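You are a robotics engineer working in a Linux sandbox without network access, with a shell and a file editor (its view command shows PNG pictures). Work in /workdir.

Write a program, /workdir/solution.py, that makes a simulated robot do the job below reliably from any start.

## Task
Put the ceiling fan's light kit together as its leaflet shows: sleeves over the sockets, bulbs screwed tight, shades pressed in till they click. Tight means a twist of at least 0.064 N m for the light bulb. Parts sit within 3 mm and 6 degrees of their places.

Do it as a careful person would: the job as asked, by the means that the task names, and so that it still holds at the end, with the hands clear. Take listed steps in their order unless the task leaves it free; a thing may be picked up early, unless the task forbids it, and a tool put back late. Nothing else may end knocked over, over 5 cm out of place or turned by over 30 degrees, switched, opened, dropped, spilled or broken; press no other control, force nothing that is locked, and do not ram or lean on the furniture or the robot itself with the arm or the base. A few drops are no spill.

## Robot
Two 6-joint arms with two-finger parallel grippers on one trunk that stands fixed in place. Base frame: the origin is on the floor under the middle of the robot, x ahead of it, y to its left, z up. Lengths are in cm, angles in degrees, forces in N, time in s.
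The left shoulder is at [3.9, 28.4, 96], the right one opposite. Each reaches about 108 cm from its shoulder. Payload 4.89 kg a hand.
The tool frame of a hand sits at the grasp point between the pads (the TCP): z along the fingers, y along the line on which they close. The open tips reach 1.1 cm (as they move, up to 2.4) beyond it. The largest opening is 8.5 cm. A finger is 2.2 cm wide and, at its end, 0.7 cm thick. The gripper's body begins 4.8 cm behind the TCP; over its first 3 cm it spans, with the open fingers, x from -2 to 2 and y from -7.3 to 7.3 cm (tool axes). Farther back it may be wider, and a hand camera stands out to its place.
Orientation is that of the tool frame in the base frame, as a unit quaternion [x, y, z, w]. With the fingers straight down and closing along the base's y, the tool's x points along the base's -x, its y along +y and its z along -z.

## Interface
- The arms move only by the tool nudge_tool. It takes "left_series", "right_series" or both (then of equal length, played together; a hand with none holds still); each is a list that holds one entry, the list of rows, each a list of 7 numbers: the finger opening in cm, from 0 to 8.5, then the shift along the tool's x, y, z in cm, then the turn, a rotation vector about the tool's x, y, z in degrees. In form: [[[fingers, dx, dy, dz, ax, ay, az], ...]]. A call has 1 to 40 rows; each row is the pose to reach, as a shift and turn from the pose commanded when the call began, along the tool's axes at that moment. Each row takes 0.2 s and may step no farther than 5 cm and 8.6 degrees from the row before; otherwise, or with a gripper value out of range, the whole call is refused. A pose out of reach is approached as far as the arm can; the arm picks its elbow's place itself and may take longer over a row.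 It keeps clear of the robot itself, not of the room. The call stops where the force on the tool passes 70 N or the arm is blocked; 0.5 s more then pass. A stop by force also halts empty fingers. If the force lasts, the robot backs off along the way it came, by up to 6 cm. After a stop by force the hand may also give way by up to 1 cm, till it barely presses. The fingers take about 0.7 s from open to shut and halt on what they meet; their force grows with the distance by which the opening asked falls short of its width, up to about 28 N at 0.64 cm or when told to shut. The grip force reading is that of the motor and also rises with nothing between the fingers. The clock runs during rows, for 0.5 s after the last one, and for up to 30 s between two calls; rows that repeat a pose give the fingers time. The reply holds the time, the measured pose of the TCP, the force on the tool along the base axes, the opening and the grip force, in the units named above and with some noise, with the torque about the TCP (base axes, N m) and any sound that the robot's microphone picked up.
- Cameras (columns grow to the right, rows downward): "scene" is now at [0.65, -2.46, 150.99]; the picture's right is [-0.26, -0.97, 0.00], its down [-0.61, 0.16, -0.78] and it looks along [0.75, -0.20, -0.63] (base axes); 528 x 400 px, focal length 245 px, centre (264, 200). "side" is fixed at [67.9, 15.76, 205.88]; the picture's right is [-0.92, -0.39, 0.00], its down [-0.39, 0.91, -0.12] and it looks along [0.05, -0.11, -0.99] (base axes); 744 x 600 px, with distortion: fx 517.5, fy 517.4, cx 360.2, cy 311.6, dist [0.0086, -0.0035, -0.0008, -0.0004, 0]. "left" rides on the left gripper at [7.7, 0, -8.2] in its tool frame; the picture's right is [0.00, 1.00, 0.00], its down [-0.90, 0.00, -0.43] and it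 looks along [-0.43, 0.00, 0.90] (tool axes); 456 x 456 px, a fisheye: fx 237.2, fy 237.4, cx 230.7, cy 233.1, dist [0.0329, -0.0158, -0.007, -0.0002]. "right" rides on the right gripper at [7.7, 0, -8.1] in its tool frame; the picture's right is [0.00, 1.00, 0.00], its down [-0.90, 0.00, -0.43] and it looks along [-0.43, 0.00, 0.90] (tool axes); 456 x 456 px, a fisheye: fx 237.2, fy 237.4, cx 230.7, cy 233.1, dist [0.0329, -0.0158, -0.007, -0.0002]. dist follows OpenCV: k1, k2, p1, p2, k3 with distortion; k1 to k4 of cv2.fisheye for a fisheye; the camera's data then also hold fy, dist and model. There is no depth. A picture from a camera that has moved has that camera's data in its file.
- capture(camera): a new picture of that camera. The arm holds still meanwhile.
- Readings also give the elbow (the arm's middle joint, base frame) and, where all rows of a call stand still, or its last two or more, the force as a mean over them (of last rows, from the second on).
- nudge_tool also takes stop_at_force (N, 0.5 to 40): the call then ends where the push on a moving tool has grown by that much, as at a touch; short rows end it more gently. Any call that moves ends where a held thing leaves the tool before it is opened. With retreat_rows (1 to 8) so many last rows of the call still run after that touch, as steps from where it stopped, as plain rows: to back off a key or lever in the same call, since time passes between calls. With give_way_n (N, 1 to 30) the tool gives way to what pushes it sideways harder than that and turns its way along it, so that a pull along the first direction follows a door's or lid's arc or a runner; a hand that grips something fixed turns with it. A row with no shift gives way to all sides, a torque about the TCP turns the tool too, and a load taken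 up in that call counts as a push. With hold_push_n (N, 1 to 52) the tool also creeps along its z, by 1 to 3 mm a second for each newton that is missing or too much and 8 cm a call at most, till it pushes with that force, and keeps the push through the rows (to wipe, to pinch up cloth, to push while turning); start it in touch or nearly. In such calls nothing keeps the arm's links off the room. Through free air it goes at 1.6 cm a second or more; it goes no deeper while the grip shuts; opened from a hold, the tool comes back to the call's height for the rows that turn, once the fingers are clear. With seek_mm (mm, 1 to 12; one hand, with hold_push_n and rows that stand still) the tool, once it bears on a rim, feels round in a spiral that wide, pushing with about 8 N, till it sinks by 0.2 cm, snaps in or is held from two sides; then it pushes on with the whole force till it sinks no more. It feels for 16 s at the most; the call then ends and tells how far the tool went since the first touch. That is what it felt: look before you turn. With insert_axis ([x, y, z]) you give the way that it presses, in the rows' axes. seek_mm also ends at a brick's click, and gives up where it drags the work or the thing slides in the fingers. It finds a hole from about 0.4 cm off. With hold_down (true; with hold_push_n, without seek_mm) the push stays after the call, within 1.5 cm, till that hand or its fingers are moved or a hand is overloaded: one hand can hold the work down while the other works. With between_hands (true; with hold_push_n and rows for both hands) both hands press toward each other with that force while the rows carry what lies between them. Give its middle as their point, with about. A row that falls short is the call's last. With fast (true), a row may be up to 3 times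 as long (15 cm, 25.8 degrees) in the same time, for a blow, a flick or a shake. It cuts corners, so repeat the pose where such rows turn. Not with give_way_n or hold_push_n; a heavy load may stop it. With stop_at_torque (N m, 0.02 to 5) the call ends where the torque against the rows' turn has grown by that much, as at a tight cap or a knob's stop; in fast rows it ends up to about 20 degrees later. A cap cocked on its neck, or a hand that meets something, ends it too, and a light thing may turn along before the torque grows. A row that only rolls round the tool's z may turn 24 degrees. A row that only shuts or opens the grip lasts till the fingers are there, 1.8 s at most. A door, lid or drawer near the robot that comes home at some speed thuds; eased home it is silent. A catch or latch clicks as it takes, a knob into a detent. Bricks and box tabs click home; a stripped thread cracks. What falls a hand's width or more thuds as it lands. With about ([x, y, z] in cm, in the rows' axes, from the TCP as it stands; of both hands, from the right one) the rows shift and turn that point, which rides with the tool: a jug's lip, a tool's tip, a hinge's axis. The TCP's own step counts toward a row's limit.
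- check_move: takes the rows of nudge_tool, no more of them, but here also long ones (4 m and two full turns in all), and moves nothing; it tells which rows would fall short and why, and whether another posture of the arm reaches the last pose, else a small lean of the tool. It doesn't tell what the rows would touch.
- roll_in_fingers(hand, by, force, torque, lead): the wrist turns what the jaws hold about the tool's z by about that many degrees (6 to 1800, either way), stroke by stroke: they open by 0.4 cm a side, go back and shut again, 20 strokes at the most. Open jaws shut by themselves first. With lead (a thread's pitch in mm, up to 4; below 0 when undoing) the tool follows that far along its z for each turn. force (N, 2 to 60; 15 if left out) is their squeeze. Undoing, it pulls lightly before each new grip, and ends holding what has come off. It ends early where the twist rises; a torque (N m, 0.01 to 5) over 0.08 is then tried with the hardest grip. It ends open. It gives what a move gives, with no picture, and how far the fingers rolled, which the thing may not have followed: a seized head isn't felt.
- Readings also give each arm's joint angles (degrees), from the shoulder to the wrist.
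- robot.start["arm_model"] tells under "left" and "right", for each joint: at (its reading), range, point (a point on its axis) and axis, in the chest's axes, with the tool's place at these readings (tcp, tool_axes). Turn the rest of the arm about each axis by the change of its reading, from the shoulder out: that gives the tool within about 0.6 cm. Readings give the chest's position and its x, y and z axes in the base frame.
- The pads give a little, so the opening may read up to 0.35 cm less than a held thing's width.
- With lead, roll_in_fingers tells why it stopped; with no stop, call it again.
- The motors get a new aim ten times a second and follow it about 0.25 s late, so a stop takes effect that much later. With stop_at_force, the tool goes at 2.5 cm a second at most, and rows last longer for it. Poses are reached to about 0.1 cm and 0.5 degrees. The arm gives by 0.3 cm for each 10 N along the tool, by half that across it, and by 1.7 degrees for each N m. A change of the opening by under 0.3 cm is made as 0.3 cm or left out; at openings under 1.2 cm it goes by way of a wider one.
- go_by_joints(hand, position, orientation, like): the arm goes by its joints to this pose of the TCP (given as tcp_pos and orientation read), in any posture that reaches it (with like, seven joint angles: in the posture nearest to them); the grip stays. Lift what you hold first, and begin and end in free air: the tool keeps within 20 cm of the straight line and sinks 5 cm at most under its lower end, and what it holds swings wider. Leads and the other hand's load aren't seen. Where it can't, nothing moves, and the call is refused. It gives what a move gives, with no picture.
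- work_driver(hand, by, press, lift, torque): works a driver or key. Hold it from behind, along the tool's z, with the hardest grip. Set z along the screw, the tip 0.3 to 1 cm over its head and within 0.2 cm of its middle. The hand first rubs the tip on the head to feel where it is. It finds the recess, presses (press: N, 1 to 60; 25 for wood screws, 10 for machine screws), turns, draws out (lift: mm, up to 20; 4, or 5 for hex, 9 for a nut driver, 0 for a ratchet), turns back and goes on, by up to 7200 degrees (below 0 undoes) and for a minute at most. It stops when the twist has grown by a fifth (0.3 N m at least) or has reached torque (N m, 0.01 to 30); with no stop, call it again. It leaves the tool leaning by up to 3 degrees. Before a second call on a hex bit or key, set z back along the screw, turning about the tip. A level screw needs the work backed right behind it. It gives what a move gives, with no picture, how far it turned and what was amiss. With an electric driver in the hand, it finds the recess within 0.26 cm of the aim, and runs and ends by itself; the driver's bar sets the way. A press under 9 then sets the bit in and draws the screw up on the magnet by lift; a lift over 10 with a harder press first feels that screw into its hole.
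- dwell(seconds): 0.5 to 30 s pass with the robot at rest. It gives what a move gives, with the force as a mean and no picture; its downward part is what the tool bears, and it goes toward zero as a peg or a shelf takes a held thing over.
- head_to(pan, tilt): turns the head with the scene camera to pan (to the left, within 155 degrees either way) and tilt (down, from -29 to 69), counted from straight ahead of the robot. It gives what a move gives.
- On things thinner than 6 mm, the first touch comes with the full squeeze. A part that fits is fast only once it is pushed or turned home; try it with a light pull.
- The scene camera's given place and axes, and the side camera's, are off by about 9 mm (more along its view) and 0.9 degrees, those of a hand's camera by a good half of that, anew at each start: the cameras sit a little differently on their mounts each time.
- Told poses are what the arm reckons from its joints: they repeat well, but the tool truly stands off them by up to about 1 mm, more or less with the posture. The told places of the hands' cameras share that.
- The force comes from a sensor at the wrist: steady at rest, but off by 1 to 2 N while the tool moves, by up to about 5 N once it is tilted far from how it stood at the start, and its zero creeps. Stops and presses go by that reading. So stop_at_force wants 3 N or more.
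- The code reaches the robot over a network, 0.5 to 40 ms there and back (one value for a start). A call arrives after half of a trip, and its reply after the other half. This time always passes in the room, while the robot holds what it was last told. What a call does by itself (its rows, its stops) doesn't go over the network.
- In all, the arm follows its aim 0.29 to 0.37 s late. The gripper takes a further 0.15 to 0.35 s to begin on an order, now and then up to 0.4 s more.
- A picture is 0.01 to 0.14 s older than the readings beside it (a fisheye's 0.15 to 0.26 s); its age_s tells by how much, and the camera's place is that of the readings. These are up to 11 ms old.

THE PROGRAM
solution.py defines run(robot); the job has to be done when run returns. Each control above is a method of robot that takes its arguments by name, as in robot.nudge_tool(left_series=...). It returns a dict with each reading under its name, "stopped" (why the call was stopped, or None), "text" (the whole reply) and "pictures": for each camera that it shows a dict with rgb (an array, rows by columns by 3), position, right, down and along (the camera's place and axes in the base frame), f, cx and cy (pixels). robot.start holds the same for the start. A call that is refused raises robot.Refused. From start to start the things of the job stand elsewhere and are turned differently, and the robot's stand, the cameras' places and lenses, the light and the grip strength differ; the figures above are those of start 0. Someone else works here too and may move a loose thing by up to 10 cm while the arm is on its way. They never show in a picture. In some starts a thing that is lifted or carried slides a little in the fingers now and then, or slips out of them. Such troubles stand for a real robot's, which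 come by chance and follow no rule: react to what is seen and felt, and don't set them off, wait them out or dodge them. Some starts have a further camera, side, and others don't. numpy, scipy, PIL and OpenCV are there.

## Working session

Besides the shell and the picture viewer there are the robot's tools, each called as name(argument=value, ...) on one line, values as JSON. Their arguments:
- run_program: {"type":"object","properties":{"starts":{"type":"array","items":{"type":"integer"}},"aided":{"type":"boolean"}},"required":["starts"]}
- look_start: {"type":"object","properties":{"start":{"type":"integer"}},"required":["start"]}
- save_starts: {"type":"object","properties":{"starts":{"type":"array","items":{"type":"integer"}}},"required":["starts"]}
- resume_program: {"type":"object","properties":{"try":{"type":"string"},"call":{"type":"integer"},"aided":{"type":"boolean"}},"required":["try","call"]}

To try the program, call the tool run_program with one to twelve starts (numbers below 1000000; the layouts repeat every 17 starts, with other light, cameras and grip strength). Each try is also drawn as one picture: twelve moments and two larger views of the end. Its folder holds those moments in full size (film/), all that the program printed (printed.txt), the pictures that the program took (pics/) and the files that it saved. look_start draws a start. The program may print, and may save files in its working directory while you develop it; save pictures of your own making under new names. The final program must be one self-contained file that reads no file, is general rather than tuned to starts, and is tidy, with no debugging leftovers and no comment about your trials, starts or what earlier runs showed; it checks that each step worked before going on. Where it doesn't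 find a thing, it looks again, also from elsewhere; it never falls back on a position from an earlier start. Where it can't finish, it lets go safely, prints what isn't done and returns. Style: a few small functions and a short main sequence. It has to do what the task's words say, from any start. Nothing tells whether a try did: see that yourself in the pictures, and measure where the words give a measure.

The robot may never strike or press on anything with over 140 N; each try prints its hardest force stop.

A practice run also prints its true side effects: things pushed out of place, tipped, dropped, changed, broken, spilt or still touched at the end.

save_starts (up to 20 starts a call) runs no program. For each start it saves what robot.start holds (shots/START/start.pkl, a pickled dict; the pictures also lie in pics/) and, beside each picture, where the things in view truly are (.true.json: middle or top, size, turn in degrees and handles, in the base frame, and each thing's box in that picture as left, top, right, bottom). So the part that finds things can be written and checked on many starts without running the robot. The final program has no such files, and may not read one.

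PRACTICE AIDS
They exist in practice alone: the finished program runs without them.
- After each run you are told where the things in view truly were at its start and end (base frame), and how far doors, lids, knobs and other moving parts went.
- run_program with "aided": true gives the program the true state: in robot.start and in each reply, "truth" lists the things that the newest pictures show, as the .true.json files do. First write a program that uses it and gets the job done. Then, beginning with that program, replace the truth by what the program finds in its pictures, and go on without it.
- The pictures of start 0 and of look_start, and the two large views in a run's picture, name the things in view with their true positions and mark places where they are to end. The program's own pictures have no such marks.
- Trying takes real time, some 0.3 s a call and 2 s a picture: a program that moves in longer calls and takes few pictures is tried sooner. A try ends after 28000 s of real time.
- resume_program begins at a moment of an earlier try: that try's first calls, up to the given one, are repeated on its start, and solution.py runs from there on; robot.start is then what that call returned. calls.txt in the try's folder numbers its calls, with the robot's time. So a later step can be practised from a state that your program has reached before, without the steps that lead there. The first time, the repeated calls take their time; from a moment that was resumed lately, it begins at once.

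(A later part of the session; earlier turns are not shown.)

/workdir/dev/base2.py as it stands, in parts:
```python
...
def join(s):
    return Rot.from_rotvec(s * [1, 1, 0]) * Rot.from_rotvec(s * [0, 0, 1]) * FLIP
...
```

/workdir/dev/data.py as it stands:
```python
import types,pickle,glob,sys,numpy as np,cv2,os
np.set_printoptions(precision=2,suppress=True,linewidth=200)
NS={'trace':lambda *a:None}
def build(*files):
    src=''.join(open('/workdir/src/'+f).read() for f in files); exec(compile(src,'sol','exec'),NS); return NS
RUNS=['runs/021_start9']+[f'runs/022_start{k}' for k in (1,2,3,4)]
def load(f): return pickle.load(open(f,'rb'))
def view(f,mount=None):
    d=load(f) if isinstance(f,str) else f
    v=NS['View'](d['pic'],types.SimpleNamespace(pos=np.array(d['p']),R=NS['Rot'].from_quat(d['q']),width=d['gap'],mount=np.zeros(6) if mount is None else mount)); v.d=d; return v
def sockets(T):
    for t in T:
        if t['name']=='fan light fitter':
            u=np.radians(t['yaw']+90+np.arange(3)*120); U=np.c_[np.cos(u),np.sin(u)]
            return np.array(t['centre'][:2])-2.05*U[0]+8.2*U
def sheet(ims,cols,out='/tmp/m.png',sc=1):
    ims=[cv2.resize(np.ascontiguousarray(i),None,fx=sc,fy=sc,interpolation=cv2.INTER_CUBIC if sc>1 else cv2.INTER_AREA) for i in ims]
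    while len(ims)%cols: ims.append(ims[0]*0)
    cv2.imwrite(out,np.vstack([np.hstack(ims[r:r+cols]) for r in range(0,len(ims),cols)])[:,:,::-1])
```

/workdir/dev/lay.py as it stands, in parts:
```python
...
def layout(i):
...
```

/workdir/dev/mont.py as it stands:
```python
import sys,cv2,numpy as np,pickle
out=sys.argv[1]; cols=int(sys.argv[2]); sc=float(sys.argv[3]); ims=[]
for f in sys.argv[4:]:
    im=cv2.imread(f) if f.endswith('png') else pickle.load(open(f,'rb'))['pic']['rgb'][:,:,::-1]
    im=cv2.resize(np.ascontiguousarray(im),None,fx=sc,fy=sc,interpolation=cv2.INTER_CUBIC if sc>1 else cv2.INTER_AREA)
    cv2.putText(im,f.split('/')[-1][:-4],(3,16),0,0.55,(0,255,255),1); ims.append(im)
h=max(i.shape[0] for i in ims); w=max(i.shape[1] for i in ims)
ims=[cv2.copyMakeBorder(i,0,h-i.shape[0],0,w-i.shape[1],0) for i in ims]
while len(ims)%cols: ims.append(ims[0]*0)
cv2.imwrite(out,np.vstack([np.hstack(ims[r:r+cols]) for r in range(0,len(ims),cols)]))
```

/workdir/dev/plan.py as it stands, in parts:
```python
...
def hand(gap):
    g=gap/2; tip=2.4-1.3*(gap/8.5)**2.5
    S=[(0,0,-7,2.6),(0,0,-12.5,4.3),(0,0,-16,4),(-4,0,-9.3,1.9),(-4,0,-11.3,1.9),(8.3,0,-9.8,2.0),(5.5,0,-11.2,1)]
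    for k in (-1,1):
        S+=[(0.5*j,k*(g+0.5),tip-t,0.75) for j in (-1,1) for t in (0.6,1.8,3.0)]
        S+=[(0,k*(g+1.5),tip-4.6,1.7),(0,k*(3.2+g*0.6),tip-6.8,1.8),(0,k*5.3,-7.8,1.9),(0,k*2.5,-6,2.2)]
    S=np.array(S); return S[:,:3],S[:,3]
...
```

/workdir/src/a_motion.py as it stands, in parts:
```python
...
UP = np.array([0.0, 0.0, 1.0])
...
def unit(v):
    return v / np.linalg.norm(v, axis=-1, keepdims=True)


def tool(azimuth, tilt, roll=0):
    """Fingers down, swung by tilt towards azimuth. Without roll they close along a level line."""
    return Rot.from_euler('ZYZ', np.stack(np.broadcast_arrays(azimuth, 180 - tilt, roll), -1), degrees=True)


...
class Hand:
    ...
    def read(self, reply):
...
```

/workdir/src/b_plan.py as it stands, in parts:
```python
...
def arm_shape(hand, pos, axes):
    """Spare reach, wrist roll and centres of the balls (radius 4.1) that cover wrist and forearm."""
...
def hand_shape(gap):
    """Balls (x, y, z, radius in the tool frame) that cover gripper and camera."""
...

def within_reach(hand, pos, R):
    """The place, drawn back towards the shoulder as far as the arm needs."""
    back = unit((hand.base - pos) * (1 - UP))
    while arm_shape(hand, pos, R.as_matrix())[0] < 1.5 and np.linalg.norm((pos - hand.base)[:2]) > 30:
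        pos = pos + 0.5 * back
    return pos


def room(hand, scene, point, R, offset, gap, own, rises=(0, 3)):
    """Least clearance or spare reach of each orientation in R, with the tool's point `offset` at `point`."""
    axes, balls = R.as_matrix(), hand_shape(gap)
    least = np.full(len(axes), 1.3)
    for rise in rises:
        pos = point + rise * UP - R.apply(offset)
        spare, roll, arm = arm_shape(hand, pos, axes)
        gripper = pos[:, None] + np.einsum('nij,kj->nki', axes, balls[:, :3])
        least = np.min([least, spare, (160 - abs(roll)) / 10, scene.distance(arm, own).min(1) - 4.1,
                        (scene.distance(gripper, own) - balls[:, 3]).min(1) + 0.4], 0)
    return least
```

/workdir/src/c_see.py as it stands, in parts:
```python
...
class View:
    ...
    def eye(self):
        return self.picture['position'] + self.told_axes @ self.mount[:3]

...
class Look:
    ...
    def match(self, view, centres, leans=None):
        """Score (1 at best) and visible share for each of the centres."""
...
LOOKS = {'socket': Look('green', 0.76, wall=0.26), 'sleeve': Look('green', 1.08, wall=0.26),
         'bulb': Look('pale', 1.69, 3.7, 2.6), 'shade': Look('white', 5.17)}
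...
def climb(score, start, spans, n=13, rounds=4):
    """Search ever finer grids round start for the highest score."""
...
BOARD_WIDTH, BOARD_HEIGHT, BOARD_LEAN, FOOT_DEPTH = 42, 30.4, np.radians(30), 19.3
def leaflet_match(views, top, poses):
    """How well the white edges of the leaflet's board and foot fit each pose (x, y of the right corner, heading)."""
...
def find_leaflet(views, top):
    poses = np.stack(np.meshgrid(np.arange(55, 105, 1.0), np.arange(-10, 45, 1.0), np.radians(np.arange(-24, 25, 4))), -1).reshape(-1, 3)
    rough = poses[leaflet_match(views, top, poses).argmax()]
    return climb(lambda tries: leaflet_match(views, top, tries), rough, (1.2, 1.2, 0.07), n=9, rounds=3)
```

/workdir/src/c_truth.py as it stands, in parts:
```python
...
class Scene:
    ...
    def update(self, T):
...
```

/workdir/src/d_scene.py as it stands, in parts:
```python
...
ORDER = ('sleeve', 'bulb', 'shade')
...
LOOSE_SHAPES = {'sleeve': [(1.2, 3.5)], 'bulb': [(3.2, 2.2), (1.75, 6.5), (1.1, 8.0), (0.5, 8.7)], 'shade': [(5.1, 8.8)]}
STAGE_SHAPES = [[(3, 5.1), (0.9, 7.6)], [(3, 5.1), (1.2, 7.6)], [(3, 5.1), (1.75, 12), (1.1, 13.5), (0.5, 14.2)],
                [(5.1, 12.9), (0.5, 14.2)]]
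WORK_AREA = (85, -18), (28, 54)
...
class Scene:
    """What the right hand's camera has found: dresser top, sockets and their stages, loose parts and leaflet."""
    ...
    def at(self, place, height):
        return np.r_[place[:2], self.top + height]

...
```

```bash
cd /workdir; python3 - <<'EOF'
s=open('src/c_see.py').read()
s=s.replace("""    rough = poses[leaflet_match(views, top, poses).argmax()]
""","""    rough = poses[np.concatenate([leaflet_match(views, top, part) for part in np.array_split(poses, 8)]).argmax()]
""")
open('src/c_see.py','w').write(s)
EOF
cat > dev/replay.py <<'EOF'
import sys,time; sys.path.insert(0,'dev')
from data import *
globals().update(build('a_motion.py','b_plan.py','c_see.py','d_scene.py'))
class Fake:
    def __init__(s,run): s.files=sorted(glob.glob(run+'/*.pkl')); s.mount=np.zeros(6); s.base=np.array([6,-42,96.]); s.pos=np.array([60,-20,117.]); s.R=tool(0,0); s.T=[]
    def go(s,*a,**k): pass
    def look(s):
        v=view(s.files.pop(0),s.mount); s.T+=v.d['truth'] or []; return v
def trace(*a):
    if a[0] in LOOKS: print('  ',a[0],' '.join(f'{p[0]:.0f},{p[1]:.0f}:{s:.2f}' for p,s in a[1][:5]))
    elif a[0]=='calibrated': print('  cal',*a[1:5])
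    else: print('  ',*a)
NS['trace']=trace
if __name__=='__main__':
  for run in sys.argv[1:]:
    h=Fake(run); t=time.time(); print(run); sc=Scene(h)
    S=sockets(h.T); e=np.array([p-S[np.linalg.norm(S-p,axis=1).argmin()] for p in sc.sockets]); off=e.mean(0)
    out=[]
    for k,n in dict(sleeve='socket sleeve',bulb='light bulb',shade='bell shade').items():
        P=np.array([t['centre'][:2] for t in h.T if t['name']==n]); out.append(np.array([np.linalg.norm(P+off-p,axis=1).min() for p in sc.loose[k]]))
    print('   top',round(sc.top,2),'off',off,*out,round(time.time()-t))
    pickle.dump(dict(top=sc.top,sockets=sc.sockets,loose=sc.loose,leaflet=sc.leaflet,mount=h.mount),open(run+'/scene.pk','wb'))
EOF
python3 dev/replay.py runs/024_*; tail -8 runs/024_start17/log.txt | cut -c1-200;  python3 dev/mont.py /tmp/m.png 4 0.8 $(ls runs/024_start17/*.pkl | head -8)
```

```text
runs/024_start17
  cal 33 0.33758972678099125 [ 0.42  0.23 -0.33] [-0.04  0.54  0.12]
   shade 94,-37:0.76 75,-38:0.69 74,-53:0.69 97,33:0.17 86,24:0.14
   bulb 84,2:0.62 78,3:0.58 72,4:0.57 71,-56:0.22 99,-38:0.22
   sleeve 69,10:0.41 71,16:0.39 100,15:0.27 62,32:0.14 62,28:0.09
   leaflet [75.24 17.52  0.01] 0.77456146
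   top 85.76 off [-0.07 -0.12] [0.08 0.09 0.15] [0.08 0.08 0.04] [0.13 0.07 0.01] 17
runs/024_start22
  cal 34 0.259920348908023 [-0.1  -0.5  -0.41] [0.28 0.13 0.42]
   shade 90,-38:0.67 91,-53:0.67 73,-38:0.63 104,27:0.11 83,18:0.11
   bulb 79,0:0.58 86,-0:0.55 73,2:0.53 96,-54:0.30 95,-38:0.24
   sleeve 84,12:0.46 89,9:0.32 73,12:0.31 62,28:0.07 62,32:0.07
   leaflet [83.64 16.07  0.11] 0.77961385
   top 85.78 off [0.19 0.05] [0.12 0.1  0.15] [0.11 0.06 0.1 ] [0.05 0.02 0.12] 17
runs/024_start23
  cal 34 0.26815716045460186 [-0.18  0.5   0.13] [-0.15  0.07  0.21]
   shade 74,-37:0.70 97,-39:0.65 90,-55:0.64 89,34:0.13 82,19:0.10
   bulb 80,-2:0.57 87,-2:0.55 74,-2:0.50 94,-56:0.26 72,-42:0.21
   sleeve 76,6:0.56 78,16:0.51 81,9:0.49 63,32:0.12 63,28:0.09
   leaflet [82.53 16.7   0.02] 0.7955837
   top 85.77 off [0.07 0.14] [0.04 0.02 0.06] [0.05 0.07 0.1 ] [0.09 0.11 0.05] 18
runs/024_start24
  cal 32 0.24405212179215943 [0.17 0.15 0.54] [-0.12  0.19  0.34]
   shade 85,-52:0.72 98,-40:0.66 76,-38:0.63 91,34:0.11 102,29:0.10
   bulb 77,6:0.59 84,7:0.57 90,7:0.53 89,-54:0.27 78,15:0.21
   sleeve 78,14:0.46 87,13:0.40 70,16:0.36 63,32:0.11 63,28:0.09
   leaflet [84.07 16.76 -0.03] 0.743829
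   top 85.83 off [ 0.02 -0.09] [0.15 0.16 0.12] [0.04 0.09 0.08] [0.05 0.14 0.18] 17
runs/024_start25
  cal 33 0.3207709441799622 [-0.04  0.12  0.35] [-0.47  0.31 -0.39]
   shade 88,-38:0.73 94,-53:0.72 73,-38:0.72 90,34:0.14 88,23:0.13
   bulb 74,2:0.61 87,5:0.58 80,4:0.56 98,-54:0.28 92,-40:0.25
   sleeve 72,14:0.50 95,3:0.41 80,13:0.38 62,32:0.12 62,2:0.08
   leaflet [77.17 16.   -0.  ] 0.76129854
   top 85.85 off [-0.09 -0.05] [0.1  0.08 0.07] [0.08 0.17 0.12] [0.09 0.1  0.11] 17
runs/024_start27
  cal 35 0.26864599934090183 [ 0.25  0.01 -0.06] [ 0.36  0.2  -0.12]
   shade 89,-54:0.74 94,-37:0.72 74,-37:0.71 88,24:0.15 82,3:0.10
   bulb 73,6:0.60 80,5:0.58 86,4:0.56 94,-55:0.28 98,-39:0.22
   sleeve 82,13:0.55 73,17:0.40 99,1:0.36 62,28:0.10 60,26:0.08
   leaflet [76.46 18.3  -0.08] 0.7674577
   top 85.7 off [-0.12 -0.18] [0.09 0.09 0.12] [0.05 0.02 0.02] [0.08 0.1  0.05] 16
25 t38 r go [79.39 -19.35 105.00] zyz [ 61 155   1] F [-1.3  1.  -0.1] tw 0.01 w 8.51 
26 picture 026_
27 t41 r go [77.69 -14.89 104.22] zyz [-120  180  120] F [ 0.4 -0.7  0.4] tw -0.01 w 8.51 
28 picture 028_
>> calibrated 33 0.34 [0.42 0.23 -0.33] [-0.04 0.54 0.12] [[87.86 -19.37 93.29] [77.26 -9.91 93.34] [74.36 -23.80 93.29]]
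>> shade (([94.25 -37.25], 0.76), ([74.75 -38.25], 0.69), ([74.50 -53.25], 0.69), ([96.75 32.75], 0.17), ([85.75 24.00], 0.14), ([74.00 0.25], 0.13), ([85.75 13.50], 0.11), ([75.75 19.75], 0.11))
>> bulb (([84.25 1.75], 0.62), ([77.75 2.75], 0.58), ([71.50 3.75], 0.57), ([71.25 -56.25], 0.22), ([99.00 -38.25], 0.22), ([78.75 -55.50], 0.20), ([90.25 15.75], 0.19), ([87.25 15.50], 0.19))
>> sleeve (([69.25 10.25], 0.41), ([71.00 16.00], 0.39), ([100.25 14.75], 0.27), ([62.25 32.00], 0.14), ([62.25 27.75], 0.09), ([60.25 31.50], 0.08), ([60.25 26.75], 0.08), ([81.00 30.25], 0.06))
```

View /tmp/m.png

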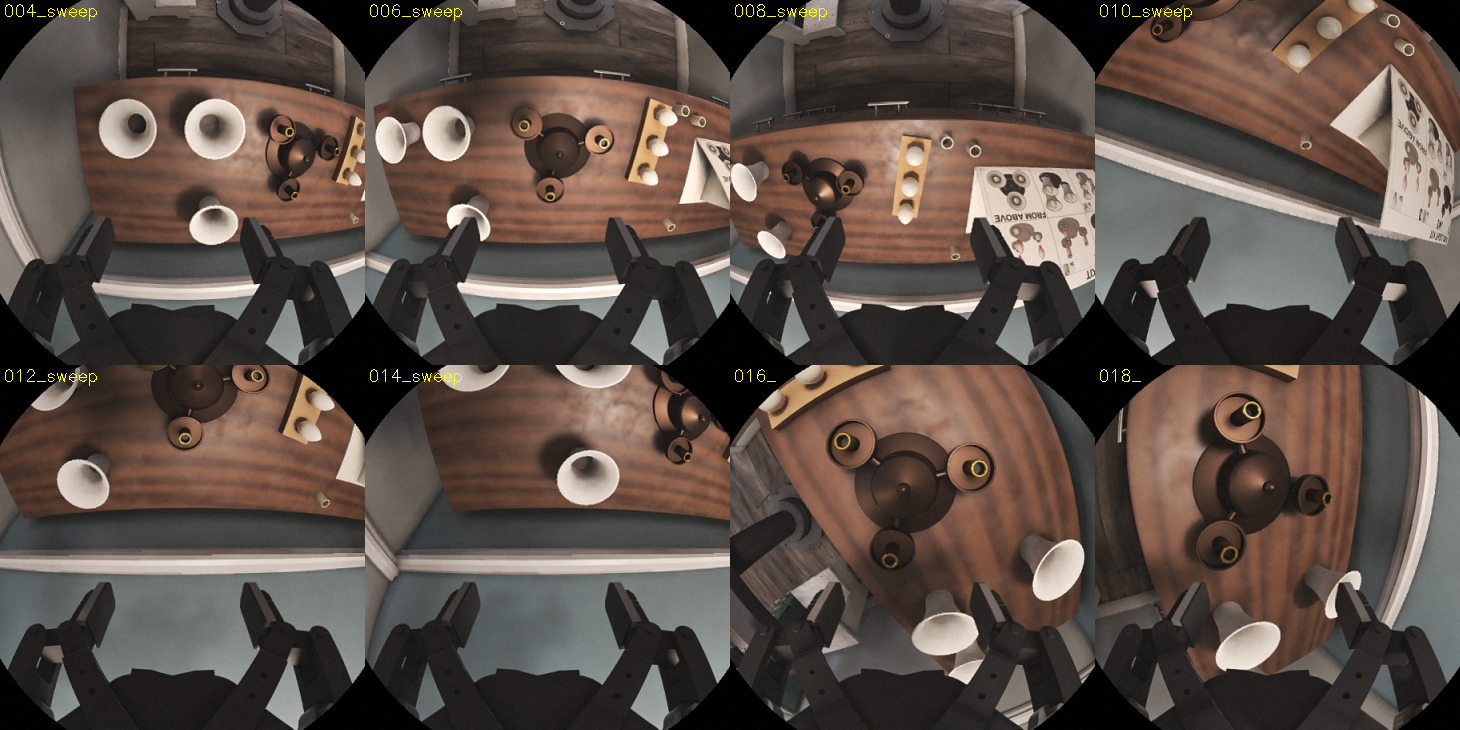

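```bash
cd /workdir; python3 - <<'EOF'
s=open('src/b_plan.py').read()
a=s.index('def within_reach'); 
s=s[:a]+'''def within_reach(hand, pos, R):
    """The place, drawn back towards the shoulder as far as the arm needs."""
    back = unit((hand.base - pos) * (1 - UP))
    for _ in range(4):
        pos = pos + np.clip(1.5 - arm_shape(hand, pos, R.as_matrix())[0], 0, 8)[..., None] * back
    return pos


def room(hand, scene, point, R, offset, gap):
    """Least clearance or spare reach of each orientation in R on the way down, till the tool's `offset` is at `point`."""
    axes, balls = R.as_matrix(), hand_shape(gap)
    least = np.full(len(axes), 1.3)
    for rise in (0, 3, 7, 11, 15):
        pos = point + rise * UP - R.apply(offset)
        pos = within_reach(hand, pos, R) if rise > 3 else pos
        spare, roll, arm = arm_shape(hand, pos, axes)
        gripper = pos[:, None] + np.einsum('nij,kj->nki', axes, balls[:, :3])
        least = np.min([least, spare, (160 - abs(roll)) / 10, scene.distance(arm, point).min(1) - 4.1,
                        (scene.distance(gripper, point) - balls[:, 3]).min(1) + 0.4], 0)
    return least
'''
open('src/b_plan.py','w').write(s)
EOF
cat >> src/d_scene.py <<'EOF'

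    def distance(self, points, own):
        """From points to the dresser, the leaflet and all parts but the one at `own`."""
        posts = [(place, LOOSE_SHAPES[kind]) for kind in ORDER for place in self.loose[kind]]
        posts += [(place, STAGE_SHAPES[stage]) for place, stage in zip(self.sockets, self.stages)]
        posts += [(self.sockets.mean(0), [(3.3, 5.7), (1, 7.6)])]
        high = points[..., 2] - self.top
        least = np.where(points[..., 0] > WORK_AREA[0][0] - WORK_AREA[1][0], high, np.inf)
        for place, steps in posts:
            if np.linalg.norm(place - own[:2]) > 1:
                away = np.linalg.norm(points[..., :2] - place, axis=-1)
                for radius, height in steps:
                    least = np.minimum(least, np.hypot(np.maximum(away - radius, 0), np.maximum(high - height, 0)))
        local = (points - self.at(self.leaflet, 0)) @ Rot.from_euler('ZY', [self.leaflet[2], BOARD_LEAN]).as_matrix()
        board = np.clip(local, [-0.2, 0, 0], [0.2, BOARD_WIDTH, BOARD_HEIGHT])
        return np.minimum(least, np.linalg.norm(local - board, axis=-1))
EOF
cat > dev/plan2.py <<'EOF'
import sys,time; sys.path.insert(0,'dev')
from data import *
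from lay import layout
globals().update(build('a_motion.py','b_plan.py','c_see.py','d_scene.py'))
LEAF={0:(75.24,17.6,.01),1:(83.3,17.06,.073),2:(84.06,16.47,.04),3:(85.6,16.67,0),4:(82.43,16.07,.094),5:(83.64,16.07,.11),6:(82.53,16.7,.02),7:(84.07,16.76,-.03),8:(77.17,16,0),9:(71.5,18.3,-.12),10:(76.46,18.3,-.08),11:(83.8,16.2,.017),12:(83,16.7,.07)}
st=load('shots/0/start.pkl')
H={s:types.SimpleNamespace(side=s,base=np.array(st['arm_model'][s]['point'][0])+st['chest position']) for s in ('left','right')}
def scene(i):
    L=layout(i); sc=Scene.__new__(Scene); sc.top=85.8; sc.stages=[0,0,0]; sc.sockets=np.array(L['sockets']); sc.leaflet=np.array(LEAF.get(i,(83,16.3,.05)))
    sc.sockets=sc.sockets[np.argsort(-np.linalg.norm(sc.sockets-H['right'].base[:2],axis=1))]
    sc.loose={k:sorted(map(np.array,L[k+'s']),key=lambda p:np.linalg.norm(p-H['right'].base[:2])) for k in ORDER}; return sc
if __name__=='__main__':
  AZ=np.arange(-80,111,2.5)
  for i in range(17):
    sc=scene(i); out=[]
    while sc.loose['sleeve']:
        p=sc.loose['sleeve'][0]; best={}
        for s in H:
            r=np.array([room(H[s],sc,sc.at(p,2.8),tool(AZ,t),[0,0,1.3],4.0) for t in np.arange(0,56,2.5)]); k=np.unravel_index((r-0.01*np.arange(len(r))[:,None]).argmax(),r.shape)
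            best[s]=f'{s[0]} {r[k]:.1f} az{AZ[k[1]]:.0f} t{k[0]*2.5:.0f}'
            if s=='left': continue
            if r[k]>1.0: best.pop('left')
        out.append(f'{p.round()} '+' '.join(best.values())); sc.loose['sleeve'].pop(0)
    print(i,' | '.join(out))
EOF
python3 dev/plan2.py
```

```text
0 [70. 10.] r 1.3 az-80 t0 | [71. 16.] r 1.3 az-80 t0 | [101.  15.] l -0.0 az8 t38 r -1.4 az42 t55
1 [70. 12.] r 1.3 az-80 t0 | [82. 13.] r 1.3 az10 t12 | [92. 13.] l 1.3 az48 t15 r 0.6 az58 t32
2 [75.  7.] r 1.3 az-80 t0 | [83.  7.] r 1.3 az-8 t8 | [89. 10.] r 1.3 az20 t20
3 [69. 16.] r 1.3 az-80 t0 | [82. 15.] r 1.3 az12 t15 | [91. 13.] r 1.3 az70 t35
4 [71. 14.] r 1.3 az-80 t0 | [80. 13.] r 1.3 az35 t10 | [98.  1.] r 1.3 az15 t30
5 [73. 12.] r 1.3 az-80 t0 | [83. 11.] r 1.3 az12 t12 | [89.  9.] r 1.3 az10 t20
6 [76.  6.] r 1.3 az-80 t0 | [81.  9.] r 1.3 az-10 t5 | [78. 16.] r 1.3 az12 t10
7 [70. 16.] r 1.3 az-80 t0 | [78. 15.] r 1.3 az10 t8 | [87. 13.] l 1.3 az75 t0 r 0.7 az20 t20
8 [72. 14.] r 1.3 az-80 t0 | [80. 13.] r 1.3 az68 t10 | [95.  3.] r 1.3 az15 t25
9 [70. 11.] r 1.3 az-80 t0 | [78. 11.] r 1.3 az28 t2 | [99.  2.] r 1.3 az18 t35
10 [73. 17.] r 1.3 az10 t2 | [82. 14.] r 1.3 az45 t12 | [100.   1.] r 1.3 az12 t35
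11 [74. 15.] r 1.3 az-80 t0 | [80. 18.] r 1.3 az8 t15 | [94.  8.] r 1.1 az30 t28
12 [70. 13.] r 1.3 az-80 t0 | [74. 16.] r 1.3 az15 t2 | [93. 13.] l 1.3 az52 t20 r 0.9 az45 t32
13 [70. 15.] r 1.3 az-80 t0 | [79. 12.] r 1.3 az28 t5 | [97.  5.] r 1.3 az20 t32
14 [76. 14.] r 1.3 az-32 t2 | [80. 13.] r 1.3 az42 t8 | [95. 12.] l 1.3 az35 t22 r 0.9 az50 t38
15 [75.  8.] r 1.3 az-80 t0 | [76. 16.] r 1.3 az-5 t5 | [87.  8.] r 1.3 az30 t15
16 [73. 16.] r 1.3 az-38 t2 | [80. 14.] r 1.3 az10 t10 | [87. 11.] r 1.3 az20 t18
```

```bash
cd /workdir; cat > /tmp/f.py <<'EOF'
import sys; sys.path.insert(0,'dev')
from plan2 import *
sc=scene(0); sc.loose['sleeve']=sc.loose['sleeve'][2:]; p=sc.loose['sleeve'][0]; h=H['left']; print(h.base)
def show(az,t,off,hh,roll=0):
    R=tool([az],t,roll); axes=R.as_matrix(); balls=hand_shape(4.0); out=[]
    for rise in (0,3,7,11,15):
        pos=sc.at(p,hh+rise)-R.apply(off); p0=pos.copy()
        if rise>3: pos=within_reach(h,pos,R)
        spare,r6,arm=arm_shape(h,pos,axes); g=pos[:,None]+np.einsum('nij,kj->nki',axes,balls[:,:3])
        da=sc.distance(arm,p)[0]-4.1; dg=sc.distance(g,p)[0]-balls[:,3]
        out.append(f'{rise}: sp{spare[0]:.1f} arm{da.argmin()} {da.min():.1f} g{dg.argmin()} {dg.min():.1f}')
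    print(az,t,roll,f'J6 {r6[0]:.0f}',' | '.join(out))
for az,t in ((0,35),(8,35),(8,38),(15,35),(15,40),(25,40),(25,45),(15,45),(35,45),(35,55)): show(az,t,[0,0,1.3],2.8)
print(); 
for az,t in ((8,35),(10,38),(15,38),(15,42),(20,42)): show(az,t,[0,0,1.9],2.6)
print(st['arm_model']['left']['range'], st['arm_model']['left']['at'])
EOF
python3 /tmp/f.py
```

```text
[ 6.   41.99 96.  ]
0 35 0 J6 -8 0: sp6.2 arm2 -1.2 g2 1.4 | 3: sp5.8 arm2 -1.4 g2 0.2 | 7: sp5.1 arm2 -0.6 g2 -1.0 | 11: sp4.3 arm2 1.9 g2 -0.8 | 15: sp3.2 arm2 5.5 g1 0.2
8 35 0 J6 -16 0: sp5.5 arm9 -0.1 g10 1.5 | 3: sp5.1 arm2 0.4 g2 1.2 | 7: sp4.4 arm2 0.8 g2 0.3 | 11: sp3.5 arm2 2.9 g1 0.3 | 15: sp2.5 arm2 6.1 g1 1.0
8 38 0 J6 -15 0: sp6.2 arm9 -0.0 g10 1.5 | 3: sp5.9 arm2 0.5 g2 1.1 | 7: sp5.3 arm2 1.2 g2 0.3 | 11: sp4.5 arm2 2.8 g1 0.2 | 15: sp3.5 arm2 5.8 g1 0.6
15 35 0 J6 -23 0: sp4.6 arm9 -0.4 g10 1.5 | 3: sp4.2 arm9 1.1 g2 2.3 | 7: sp3.6 arm2 2.1 g2 1.5 | 11: sp2.7 arm2 3.8 g1 1.2 | 15: sp1.6 arm2 6.8 g1 1.8
15 40 0 J6 -22 0: sp5.8 arm9 -0.4 g10 1.5 | 3: sp5.5 arm9 1.1 g2 2.3 | 7: sp4.9 arm2 2.7 g2 1.7 | 11: sp4.1 arm2 3.9 g1 1.2 | 15: sp3.1 arm2 6.4 g1 1.4
25 40 0 J6 -32 0: sp4.2 arm9 -1.1 g10 1.5 | 3: sp3.8 arm9 0.4 g2 4.2 | 7: sp3.3 arm9 2.4 g2 3.6 | 11: sp2.5 arm9 4.4 g1 2.7 | 15: sp1.5 arm9 6.4 g15 0.9
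25 45 0 J6 -31 0: sp5.0 arm9 -1.4 g10 1.5 | 3: sp4.7 arm9 0.1 g10 4.5 | 7: sp4.2 arm9 2.1 g1 3.8 | 11: sp3.5 arm9 4.1 g15 2.8 | 15: sp2.7 arm9 6.1 g15 0.8
15 45 0 J6 -21 0: sp6.7 arm9 -0.7 g10 1.5 | 3: sp6.5 arm9 0.8 g2 2.4 | 7: sp6.0 arm9 2.8 g2 1.9 | 11: sp5.4 arm2 4.3 g1 1.3 | 15: sp4.5 arm2 6.2 g1 1.2
35 45 0 J6 -42 0: sp2.9 arm9 -2.3 g10 1.5 | 3: sp2.6 arm9 -0.8 g5 3.7 | 7: sp2.1 arm9 1.2 g15 4.9 | 11: sp1.5 arm9 3.3 g15 2.9 | 15: sp1.5 arm9 6.1 g15 0.5
35 55 0 J6 -37 0: sp3.6 arm9 -3.7 g5 0.4 | 3: sp3.5 arm9 -2.2 g5 3.1 | 7: sp3.2 arm9 -0.2 g5 4.1 | 11: sp2.7 arm9 1.8 g15 3.2 | 15: sp2.0 arm9 3.8 g15 1.6

8 35 0 J6 -16 0: sp5.7 arm9 0.4 g10 1.8 | 3: sp5.3 arm2 0.4 g2 1.0 | 7: sp4.7 arm2 1.1 g2 0.3 | 11: sp3.8 arm2 3.2 g1 0.1 | 15: sp2.7 arm2 6.5 g1 1.0
10 38 0 J6 -17 0: sp6.3 arm9 0.3 g10 1.8 | 3: sp6.0 arm2 1.1 g2 1.3 | 7: sp5.3 arm2 1.8 g2 0.7 | 11: sp4.5 arm2 3.4 g1 0.3 | 15: sp3.4 arm2 6.4 g1 0.9
15 38 0 J6 -22 0: sp5.6 arm9 0.0 g10 1.8 | 3: sp5.3 arm9 1.5 g2 2.2 | 7: sp4.6 arm2 2.7 g2 1.6 | 11: sp3.8 arm2 4.2 g1 1.1 | 15: sp2.8 arm2 6.9 g15 1.1
15 42 0 J6 -22 0: sp6.5 arm9 -0.1 g10 1.7 | 3: sp6.2 arm9 1.4 g2 2.3 | 7: sp5.7 arm2 3.2 g2 1.8 | 11: sp4.9 arm2 4.4 g1 1.2 | 15: sp3.9 arm2 6.7 g15 0.8
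20 42 0 J6 -26 0: sp5.7 arm9 -0.4 g10 1.7 | 3: sp5.4 arm9 1.1 g2 3.3 | 7: sp4.8 arm9 3.1 g1 2.8 | 11: sp4.1 arm9 5.1 g1 2.0 | 15: sp3.1 arm9 7.1 g15 0.6
[[-170.0, 170.0], [-95.0, 112.0], [0.0, 0.0], [2.0, 164.0], [-66.0, 273.0], [-170.0, 170.0], [-175.0, 175.0]] [8.71, -0.68, 0.0, 83.66, 82.96, 89.97, 8.7]
```

```bash
cd /workdir; cat > /tmp/g.py <<'EOF'
import sys,time,collections; sys.path.insert(0,'dev')
from data import *
globals().update(build('a_motion.py','b_plan.py','c_see.py'))
M=pickle.load(open('/tmp/mounts.pkl','rb'))
OFF={RUNS[0]:[-.03,.14,-.02],RUNS[1]:[-.07,.14,-.01],RUNS[2]:[.12,-.06,.04],RUNS[3]:[.16,-.06,-.09],RUNS[4]:[.16,-.14,-.01]}
def pose(view,look,centre):
    centre,_=climb(lambda t: look.match(view,t)[0],centre,(0.8,0.8,1.0),n=11,rounds=2)
    cost=lambda v:-look.match(view,v[None,:3],np.r_[v[3:]/5,0][None])[0][0]
    x=np.r_[centre,0,0]
    for size in (0.25,0.08):
        r=minimize(cost,x,method='Nelder-Mead',options=dict(initial_simplex=np.vstack([x,x+size*np.eye(5)]),xatol=0.01,fatol=1e-3)); x=r.x
    return x[:3],np.r_[x[3:]/5,0],-r.fun
for run in RUNS:
    for f in sorted(glob.glob(run+'/*.pkl')):
        tag=os.path.basename(f)[4:-4]
        if tag not in('shade_lifted','socket2','shade_over'): continue
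        v=view(f,M[run]); d=v.d
        if d['gap']>1.5: continue
        R=Rot.from_quat(d['q']); c=d['p']+R.apply([0,3.82,2.48])+0.12*UP
        t=min((t for t in d['truth'] if t['name']=='bell shade'),key=lambda t:np.linalg.norm(t['centre']-c))
        t0=time.time(); p,lean,s=pose(v,LOOKS['shade'],c); ax=UP+np.cross(lean,UP)
        print(f[-25:-4],'est-nom',p-c,'lean',np.degrees(lean[:2]).round(1),'tilt',t.get('tilt'),'err',p-4.22*ax-t['centre']-OFF[run],'nomerr',c-4.22*UP-t['centre']-OFF[run],f'{s:.2f} {time.time()-t0:.1f}')
EOF
python3 /tmp/g.py
```

```text
art9/037_shade_lifted est-nom [ 0.04 -0.   -0.11] lean [ 0.2 -0.2] tilt 0 err [ 0.14 -0.1  -0.11] nomerr [ 0.07 -0.11 -0.  ] 0.52 0.1
21_start9/038_socket2 est-nom [ 0.07  0.12 -0.07] lean [-0.3 -0.2] tilt 0 err [ 0.1  -0.   -0.08] nomerr [ 0.02 -0.1  -0.01] 0.45 0.1
start9/039_shade_over est-nom [-0.08  0.04  0.02] lean [0.1 0.2] tilt 0 err [-0.06 -0.07  0.07] nomerr [ 0.03 -0.12  0.05] 0.53 0.1
art9/042_shade_lifted est-nom [ 0.1   0.07 -0.13] lean [ 0.4 -0.4] tilt 0 err [ 0.12 -0.06 -0.07] nomerr [-0.01 -0.15  0.06] 0.54 0.1
21_start9/043_socket2 est-nom [ 0.26  0.08 -0.23] lean [ 0.3 -0.3] tilt 1 err [ 0.33 -0.03 -0.16] nomerr [ 0.05 -0.13  0.08] 0.48 0.0
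start9/044_shade_over est-nom [ 0.02  0.07 -0.05] lean [-0.2 -0.2] tilt 0 err [ 0.06 -0.12  0.05] nomerr [ 0.02 -0.17  0.11] 0.54 0.1
art1/043_shade_lifted est-nom [ 0.14  0.08 -0.12] lean [-0.5  0.2] tilt 1 err [ 0.25 -0.05 -0.09] nomerr [ 0.13 -0.1   0.03] 0.48 0.1
22_start1/044_socket2 est-nom [ 0.06  0.29 -0.09] lean [-0.  -0.2] tilt 0 err [ 0.16  0.17 -0.07] nomerr [ 0.08 -0.12  0.02] 0.46 0.1
start1/045_shade_over est-nom [-0.03  0.18 -0.01] lean [-0.2 -0.1] tilt 0 err [ 0.11 -0.01  0.04] nomerr [ 0.13 -0.17  0.05] 0.51 0.1
art1/049_shade_lifted est-nom [-0.34  0.03  0.2 ] lean [-0.2  0. ] tilt 1 err [-0.28 -0.15  0.13] nomerr [ 0.06 -0.16 -0.07] 0.51 0.1
22_start1/050_socket2 est-nom [ 0.6   0.15 -0.9 ] lean [-0.6  0.4] tilt 2 err [ 0.46 -0.03 -0.23] nomerr [-0.11 -0.13  0.68] 0.53 0.1
start1/051_shade_over est-nom [ 0.75  0.15 -1.01] lean [-1.3  0.5] tilt 2 err [ 0.6  -0.09 -0.39] nomerr [-0.12 -0.15  0.62] 0.54 0.1
art1/057_shade_lifted est-nom [ 0.08  0.12 -0.08] lean [-0.5  0. ] tilt 0 err [ 0.17 -0.04 -0.1 ] nomerr [ 0.08 -0.12 -0.02] 0.51 0.1
22_start1/058_socket2 est-nom [-0.09  0.11  0.05] lean [-0.1  0.1] tilt 0 err [-0.05 -0.09  0.06] nomerr [ 0.05 -0.19  0.01] 0.46 0.1
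art2/051_shade_lifted est-nom [ 0.64  0.02 -0.31] lean [-0.7 -1.1] tilt 1 err [ 0.68  0.07 -0.39] nomerr [-0.05  0.1  -0.08] 0.51 0.1
22_start2/052_socket2 est-nom [ 0.13  0.01 -0.07] lean [0.4 0.2] tilt 1 err [ 0.03  0.04 -0.12] nomerr [-0.08  0.01 -0.05] 0.46 0.0
start2/053_shade_over est-nom [ 0.17  0.06 -0.19] lean [ 0.6 -0.6] tilt 1 err [ 0.17  0.24 -0.19] nomerr [-0.04  0.13  0.  ] 0.54 0.1
art2/057_shade_lifted est-nom [-0.03 -0.12  0.16] lean [ 0.1 -0.5] tilt 1 err [-0.03 -0.08  0.  ] nomerr [-0.04  0.03 -0.16] 0.51 0.1
22_start2/058_socket2 est-nom [-0.01 -0.09  0.11] lean [0.2 0.1] tilt 1 err [-0.03 -0.03  0.03] nomerr [-0.01  0.04 -0.09] 0.46 0.1
start2/059_shade_over est-nom [-0.22 -0.15  0.28] lean [-0.1  0.2] tilt 0 err [-0.29 -0.12  0.12] nomerr [-0.06  0.05 -0.16] 0.50 0.1
art2/066_shade_lifted est-nom [ 0.03 -0.16  0.09] lean [-0.6 -0.2] tilt 0 err [-0.05 -0.08  0.01] nomerr [-0.09  0.12 -0.08] 0.50 0.1
22_start2/067_socket2 est-nom [-0.07 -0.19  0.14] lean [-0.3 -0. ] tilt 0 err [-0.17 -0.07  0.03] nomerr [-0.11  0.13 -0.11] 0.42 0.0
start2/068_shade_over est-nom [-0.14 -0.18  0.2 ] lean [-0.7 -0.3] tilt 1 err [-0.2  -0.05  0.08] nomerr [-0.08  0.18 -0.12] 0.49 0.1
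art3/043_shade_lifted est-nom [-0.   -0.07  0.14] lean [-0.   0.1] tilt 0 err [-0.24 -0.02  0.14] nomerr [-0.23  0.05  0.01] 0.51 0.1
22_start3/044_socket2 est-nom [-0.05  0.05  0.11] lean [ 0.1 -0.2] tilt 0 err [-0.22  0.09  0.1 ] nomerr [-0.19  0.04 -0.  ] 0.36 0.1
start3/045_shade_over est-nom [0.   0.02 0.11] lean [ 0.2 -0.3] tilt 0 err [-0.13  0.02  0.1 ] nomerr [-0.15 -0.01 -0.01] 0.52 0.0
art3/049_shade_lifted est-nom [ 0.23 -0.07 -0.17] lean [-0.1 -0.4] tilt 1 err [ 0.12 -0.08 -0.07] nomerr [-0.15  0.    0.11] 0.53 0.1
22_start3/050_socket2 est-nom [ 0.28  0.05 -0.16] lean [-0.4  0.3] tilt 1 err [ 0.18 -0.04 -0.09] nomerr [-0.09 -0.05  0.07] 0.44 0.1
start3/051_shade_over est-nom [ 0.28  0.04 -0.24] lean [ 0.6 -0.3] tilt 0 err [ 0.22  0.12 -0.1 ] nomerr [-0.08  0.03  0.14] 0.54 0.1
art3/055_shade_lifted est-nom [ 0.46  0.01 -0.33] lean [-0.5 -0.7] tilt 0 err [ 0.39  0.05 -0.16] nomerr [-0.12  0.08  0.17] 0.54 0.1
22_start3/056_socket2 est-nom [ 0.24 -0.02 -0.21] lean [ 0.1 -0.1] tilt 1 err [ 0.11  0.01 -0.05] nomerr [-0.14  0.02  0.16] 0.51 0.1
start3/057_shade_over est-nom [ 0.26 -0.   -0.23] lean [-0.  -0.3] tilt 1 err [ 0.1   0.01 -0.11] nomerr [-0.18  0.01  0.11] 0.54 0.1
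art4/043_shade_lifted est-nom [ 0.49 -0.04 -0.47] lean [ 2.  -0.4] tilt 1 err [ 0.33  0.35 -0.38] nomerr [-0.19  0.25  0.09] 0.50 0.1
22_start4/044_socket2 est-nom [ 0.54  0.42 -0.74] lean [1.3 0.8] tilt 1 err [ 0.17  0.66 -0.57] nomerr [-0.31  0.14  0.17] 0.48 0.1
start4/045_shade_over est-nom [ 0.33  0.16 -0.4 ] lean [ 0.1 -0.7] tilt 1 err [ 0.13  0.33 -0.17] nomerr [-0.25  0.16  0.22] 0.52 0.1
art4/049_shade_lifted est-nom [ 0.09 -0.06  0.09] lean [ 0.3 -0.1] tilt 1 err [-0.03  0.01  0.04] nomerr [-0.12  0.04 -0.06] 0.51 0.1
22_start4/050_socket2 est-nom [ 0.07 -0.13  0.06] lean [ 0.5 -0.1] tilt 1 err [-0.15  0.05  0.03] nomerr [-0.22  0.14 -0.02] 0.48 0.1
start4/051_shade_over est-nom [-0.01 -0.09  0.13] lean [-0.1 -0.1] tilt 1 err [-0.17 -0.06  0.11] nomerr [-0.17  0.04 -0.02] 0.49 0.0
art4/055_shade_lifted est-nom [ 0.22 -0.1  -0.1 ] lean [ 0.  -0.1] tilt 1 err [ 0.09 -0.03 -0.03] nomerr [-0.14  0.07  0.07] 0.50 0.1
22_start4/056_socket2 est-nom [ 0.03 -0.15  0.04] lean [-0.6 -0.1] tilt 1 err [-0.18  0.01  0.02] nomerr [-0.22  0.2  -0.02] 0.43 0.1
start4/057_shade_over est-nom [ 0.01 -0.17  0.05] lean [-0.1 -0.4] tilt 1 err [-0.16 -0.04  0.06] nomerr [-0.2   0.14  0.01] 0.49 0.1
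```

```bash
cd /workdir; for r in 021_start9 022_start1 022_start2 022_start3 022_start4; do echo == $r; grep -A8 "^bulb" runs/$r/printed.txt | grep -E "down|sought|turned" | cut -c1-170; done; grep -h -i "sought" runs/022_start[12]/printed.txt | head -5 | cut -c1-200; grep -h -i -m3 "seek" runs/022_start1/calls.txt | cut -c1-400
```

```text
== 021_start9
  down      t 143 c [ 95.82 -14.44  97.21] F [-0.6  0.7 -0.4] w 3.43 [([-0.06, -0.0, -0.11], 2)] stopped in row 8 (right hand): the force on the tool changed
  sought    t 147 c [ 95.87 -14.41  96.89] F [ 0.7  0.8 -0.8] w 3.39 [([-0.07, -0.06, -0.19], 0)] stopped in row 2 (right hand): it sank and bears again, or i
  down      t 148 c [ 95.87 -14.41  96.89] F [ 0.3  0.3 -0.1] w 3.39 [([-0.07, -0.06, -0.19], 0)] stopped in row 3 (right hand): the force on the tool changed
  down      t 293 c [ 86.89 -25.47  96.92] F [0.8 0.  1.2] w 3.39 [([-0.12, -0.03, -0.22], 0)] stopped in row 9 (right hand): the force on the tool changed
  down      t 414 c [ 81.9  -12.18  96.91] F [-0.4 -0.4  1.1] w 3.33 [([-0.02, 0.0, -0.21], 0)] stopped in row 9 (right hand): the force on the tool changed
== 022_start1
  down      t 137 c [ 90.2  -14.86  96.87] F [ 0.4 -0.6  0. ] w 3.43 [([-0.04, -0.01, -0.17], 0)] : the force on the tool change []
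  turned    t 141 c [ 90.22 -14.87  96.82] F [-0.8 -0.1 -0.2] w 3.43 [([0.0, -0.03, -0.12], 0)]  []
  down      t 165 c [79.55 -5.32 96.98] F [0.7 0.4 0.6] w 3.4 [([-0.07, -0.06, -0.28], 0)]  the force on the tool changed []
  turned    t 169 c [79.6  -5.35 96.89] F [-1.1 -1.  -0.4] w 3.4 [([0.03, -0.03, -0.19], 0)]  []
  down      t 194 c [ 76.49 -19.21  96.82] F [-0.1 -0.1  0.8] w 3.4 [([-0.09, -0.03, -0.12], 0)] : the force on the tool change []
  turned    t 198 c [ 76.53 -19.25  96.71] F [-3.3 -5.1  0. ] w 3.4 [([-0.06, 0.01, -0.01], 0)]  []
== 022_start2
  down      t 150 c [ 92.9  -18.7   96.87] F [ 0.8 -0.7  1.3] w 3.44 [([-0.1, -0.03, -0.17], 0)] : the force on the tool change []
  turned    t 154 c [ 92.88 -18.79  96.8 ] F [ 1.4 -3.9  1. ] w 3.44 [([-0.04, -0.06, -0.1], 0)]  []
  down      t 178 c [ 81.21 -10.5   96.91] F [-0.2 -0.5  1.1] w 3.44 [([-0.1, -0.01, -0.21], 0)]  the force on the tool changed []
  turned    t 182 c [ 81.26 -10.59  96.85] F [ 0.7 -2.8  0.3] w 3.4 [([-0.11, 0.03, -0.15], 0)]  []
  down      t 207 c [ 79.88 -24.75  96.92] F [ 0.2 -0.4  0.3] w 3.4 [([-0.04, -0.03, -0.22], 0)]  the force on the tool changed []
  turned    t 211 c [ 79.86 -24.78  96.84] F [ 1.8 -2.8  0.3] w 3.4 [([0.04, 0.01, -0.14], 0)]  []
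== 022_start3
  down      t 136 c [ 92.3  -10.22  96.91] F [ 0.7 -0.4  0.9] w 3.45 [([0.02, 0.01, -0.21], 0)]  the force on the tool changed []
  turned    t 139 c [ 92.31 -10.3   96.85] F [ 3.8 -1.  -0.4] w 3.45 [([-0.06, 0.08, -0.15], 0)]  []
  down      t 162 c [ 85.39 -22.76  96.95] F [-0.2 -0.6  1.3] w 3.45 [([0.06, 0.0, -0.25], 0)]  the force on the tool changed []
  turned    t 166 c [ 85.4  -22.64  96.87] F [ 0.6 -0.3  0.3] w 3.45 [([0.11, 0.02, -0.17], 0)]  []
  down      t 190 c [ 78.04 -10.54  96.93] F [ 0.1 -1.   1.5] w 3.45 [([0.04, 0.05, -0.23], 0)]  the force on the tool changed []
  turned    t 194 c [ 78.03 -10.53  96.85] F [-0.1 -2.1 -0.3] w 3.45 [([-0.04, 0.0, -0.15], 0)]  []
== 022_start4
  down      t 154 c [ 89.47 -18.02  97.35] F [-0.2  0.1  0.7] w 3.4 [([0.02, -0.03, -0.05], 5)]  the force on the tool changed []
  sought    t 163 c [ 89.17 -18.14  96.9 ] F [-0.7 -0.2  1.5] w 3.4 [([0.04, -0.02, -0.1], 5)]  it sank and bears again, or i []
  turned    t 168 c [ 89.36 -18.14  96.9 ] F [3.1 1.9 0.8] w 3.4 [([0.08, -0.02, -0.1], 5)]  []
  down      t 193 c [78.11 -9.5  96.91] F [0.2 0.2 1.1] w 3.44 [([0.0, 0.01, -0.21], 0)] : the force on the tool change []
  turned    t 197 c [78.11 -9.48 96.82] F [-0.2 -0.3  0.2] w 3.44 [([0.01, -0.02, -0.12], 0)]  []
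  down      t 221 c [ 76.21 -23.57  97.48] F [0.4 0.2 0.8] w 3.44 [([-0.03, -0.0, -0.18], 4)]  the force on the tool changed []
  sought    t 230 c [ 75.96 -23.3   97.07] F [ 0.1 -0.3  1.4] w 3.44 [([-0.09, -0.06, -0.27], 5)]  it sank and bears again, or i []
  turned    t 234 c [ 75.94 -23.38  96.92] F [-2.1 -1.3 -1.2] w 3.44 [([-0.08, 0.03, -0.12], 0)]  []
  sought    t 60 c [ 90.3  -14.78  92.56] F [-0.1 -0.8  1.6] w 2.28 [([-0.11, 0.01, -0.96], 0)]  it sank and bears again, or i []
  sought    t 276 c [79.21 -5.33 99.1 ] F [ 0.1 -3.   0.3] w 0.44 [([0.38, -0.08, -4.7], 1)]  it sank and bears again, or i []
  sought    t 58 c [ 92.95 -18.73  92.64] F [ 0.1 -1.   1.4] w 2.43 [([0.06, 0.02, -1.04], 0)]  it sank and bears again, or i []
  sought    t 90 c [ 81.21 -10.6   92.7 ] F [ 0.1 -0.8  1.5] w 2.39 [([-0.01, 0.0, -1.1], 1)]  it sank and bears again, or i []
  sought    t 117 c [ 79.93 -24.7   94.63] F [ 0.3 -1.6  1.2] w 2.28 [([0.07, -0.02, -1.13], 1)]  it sank and bears again, or i []
```

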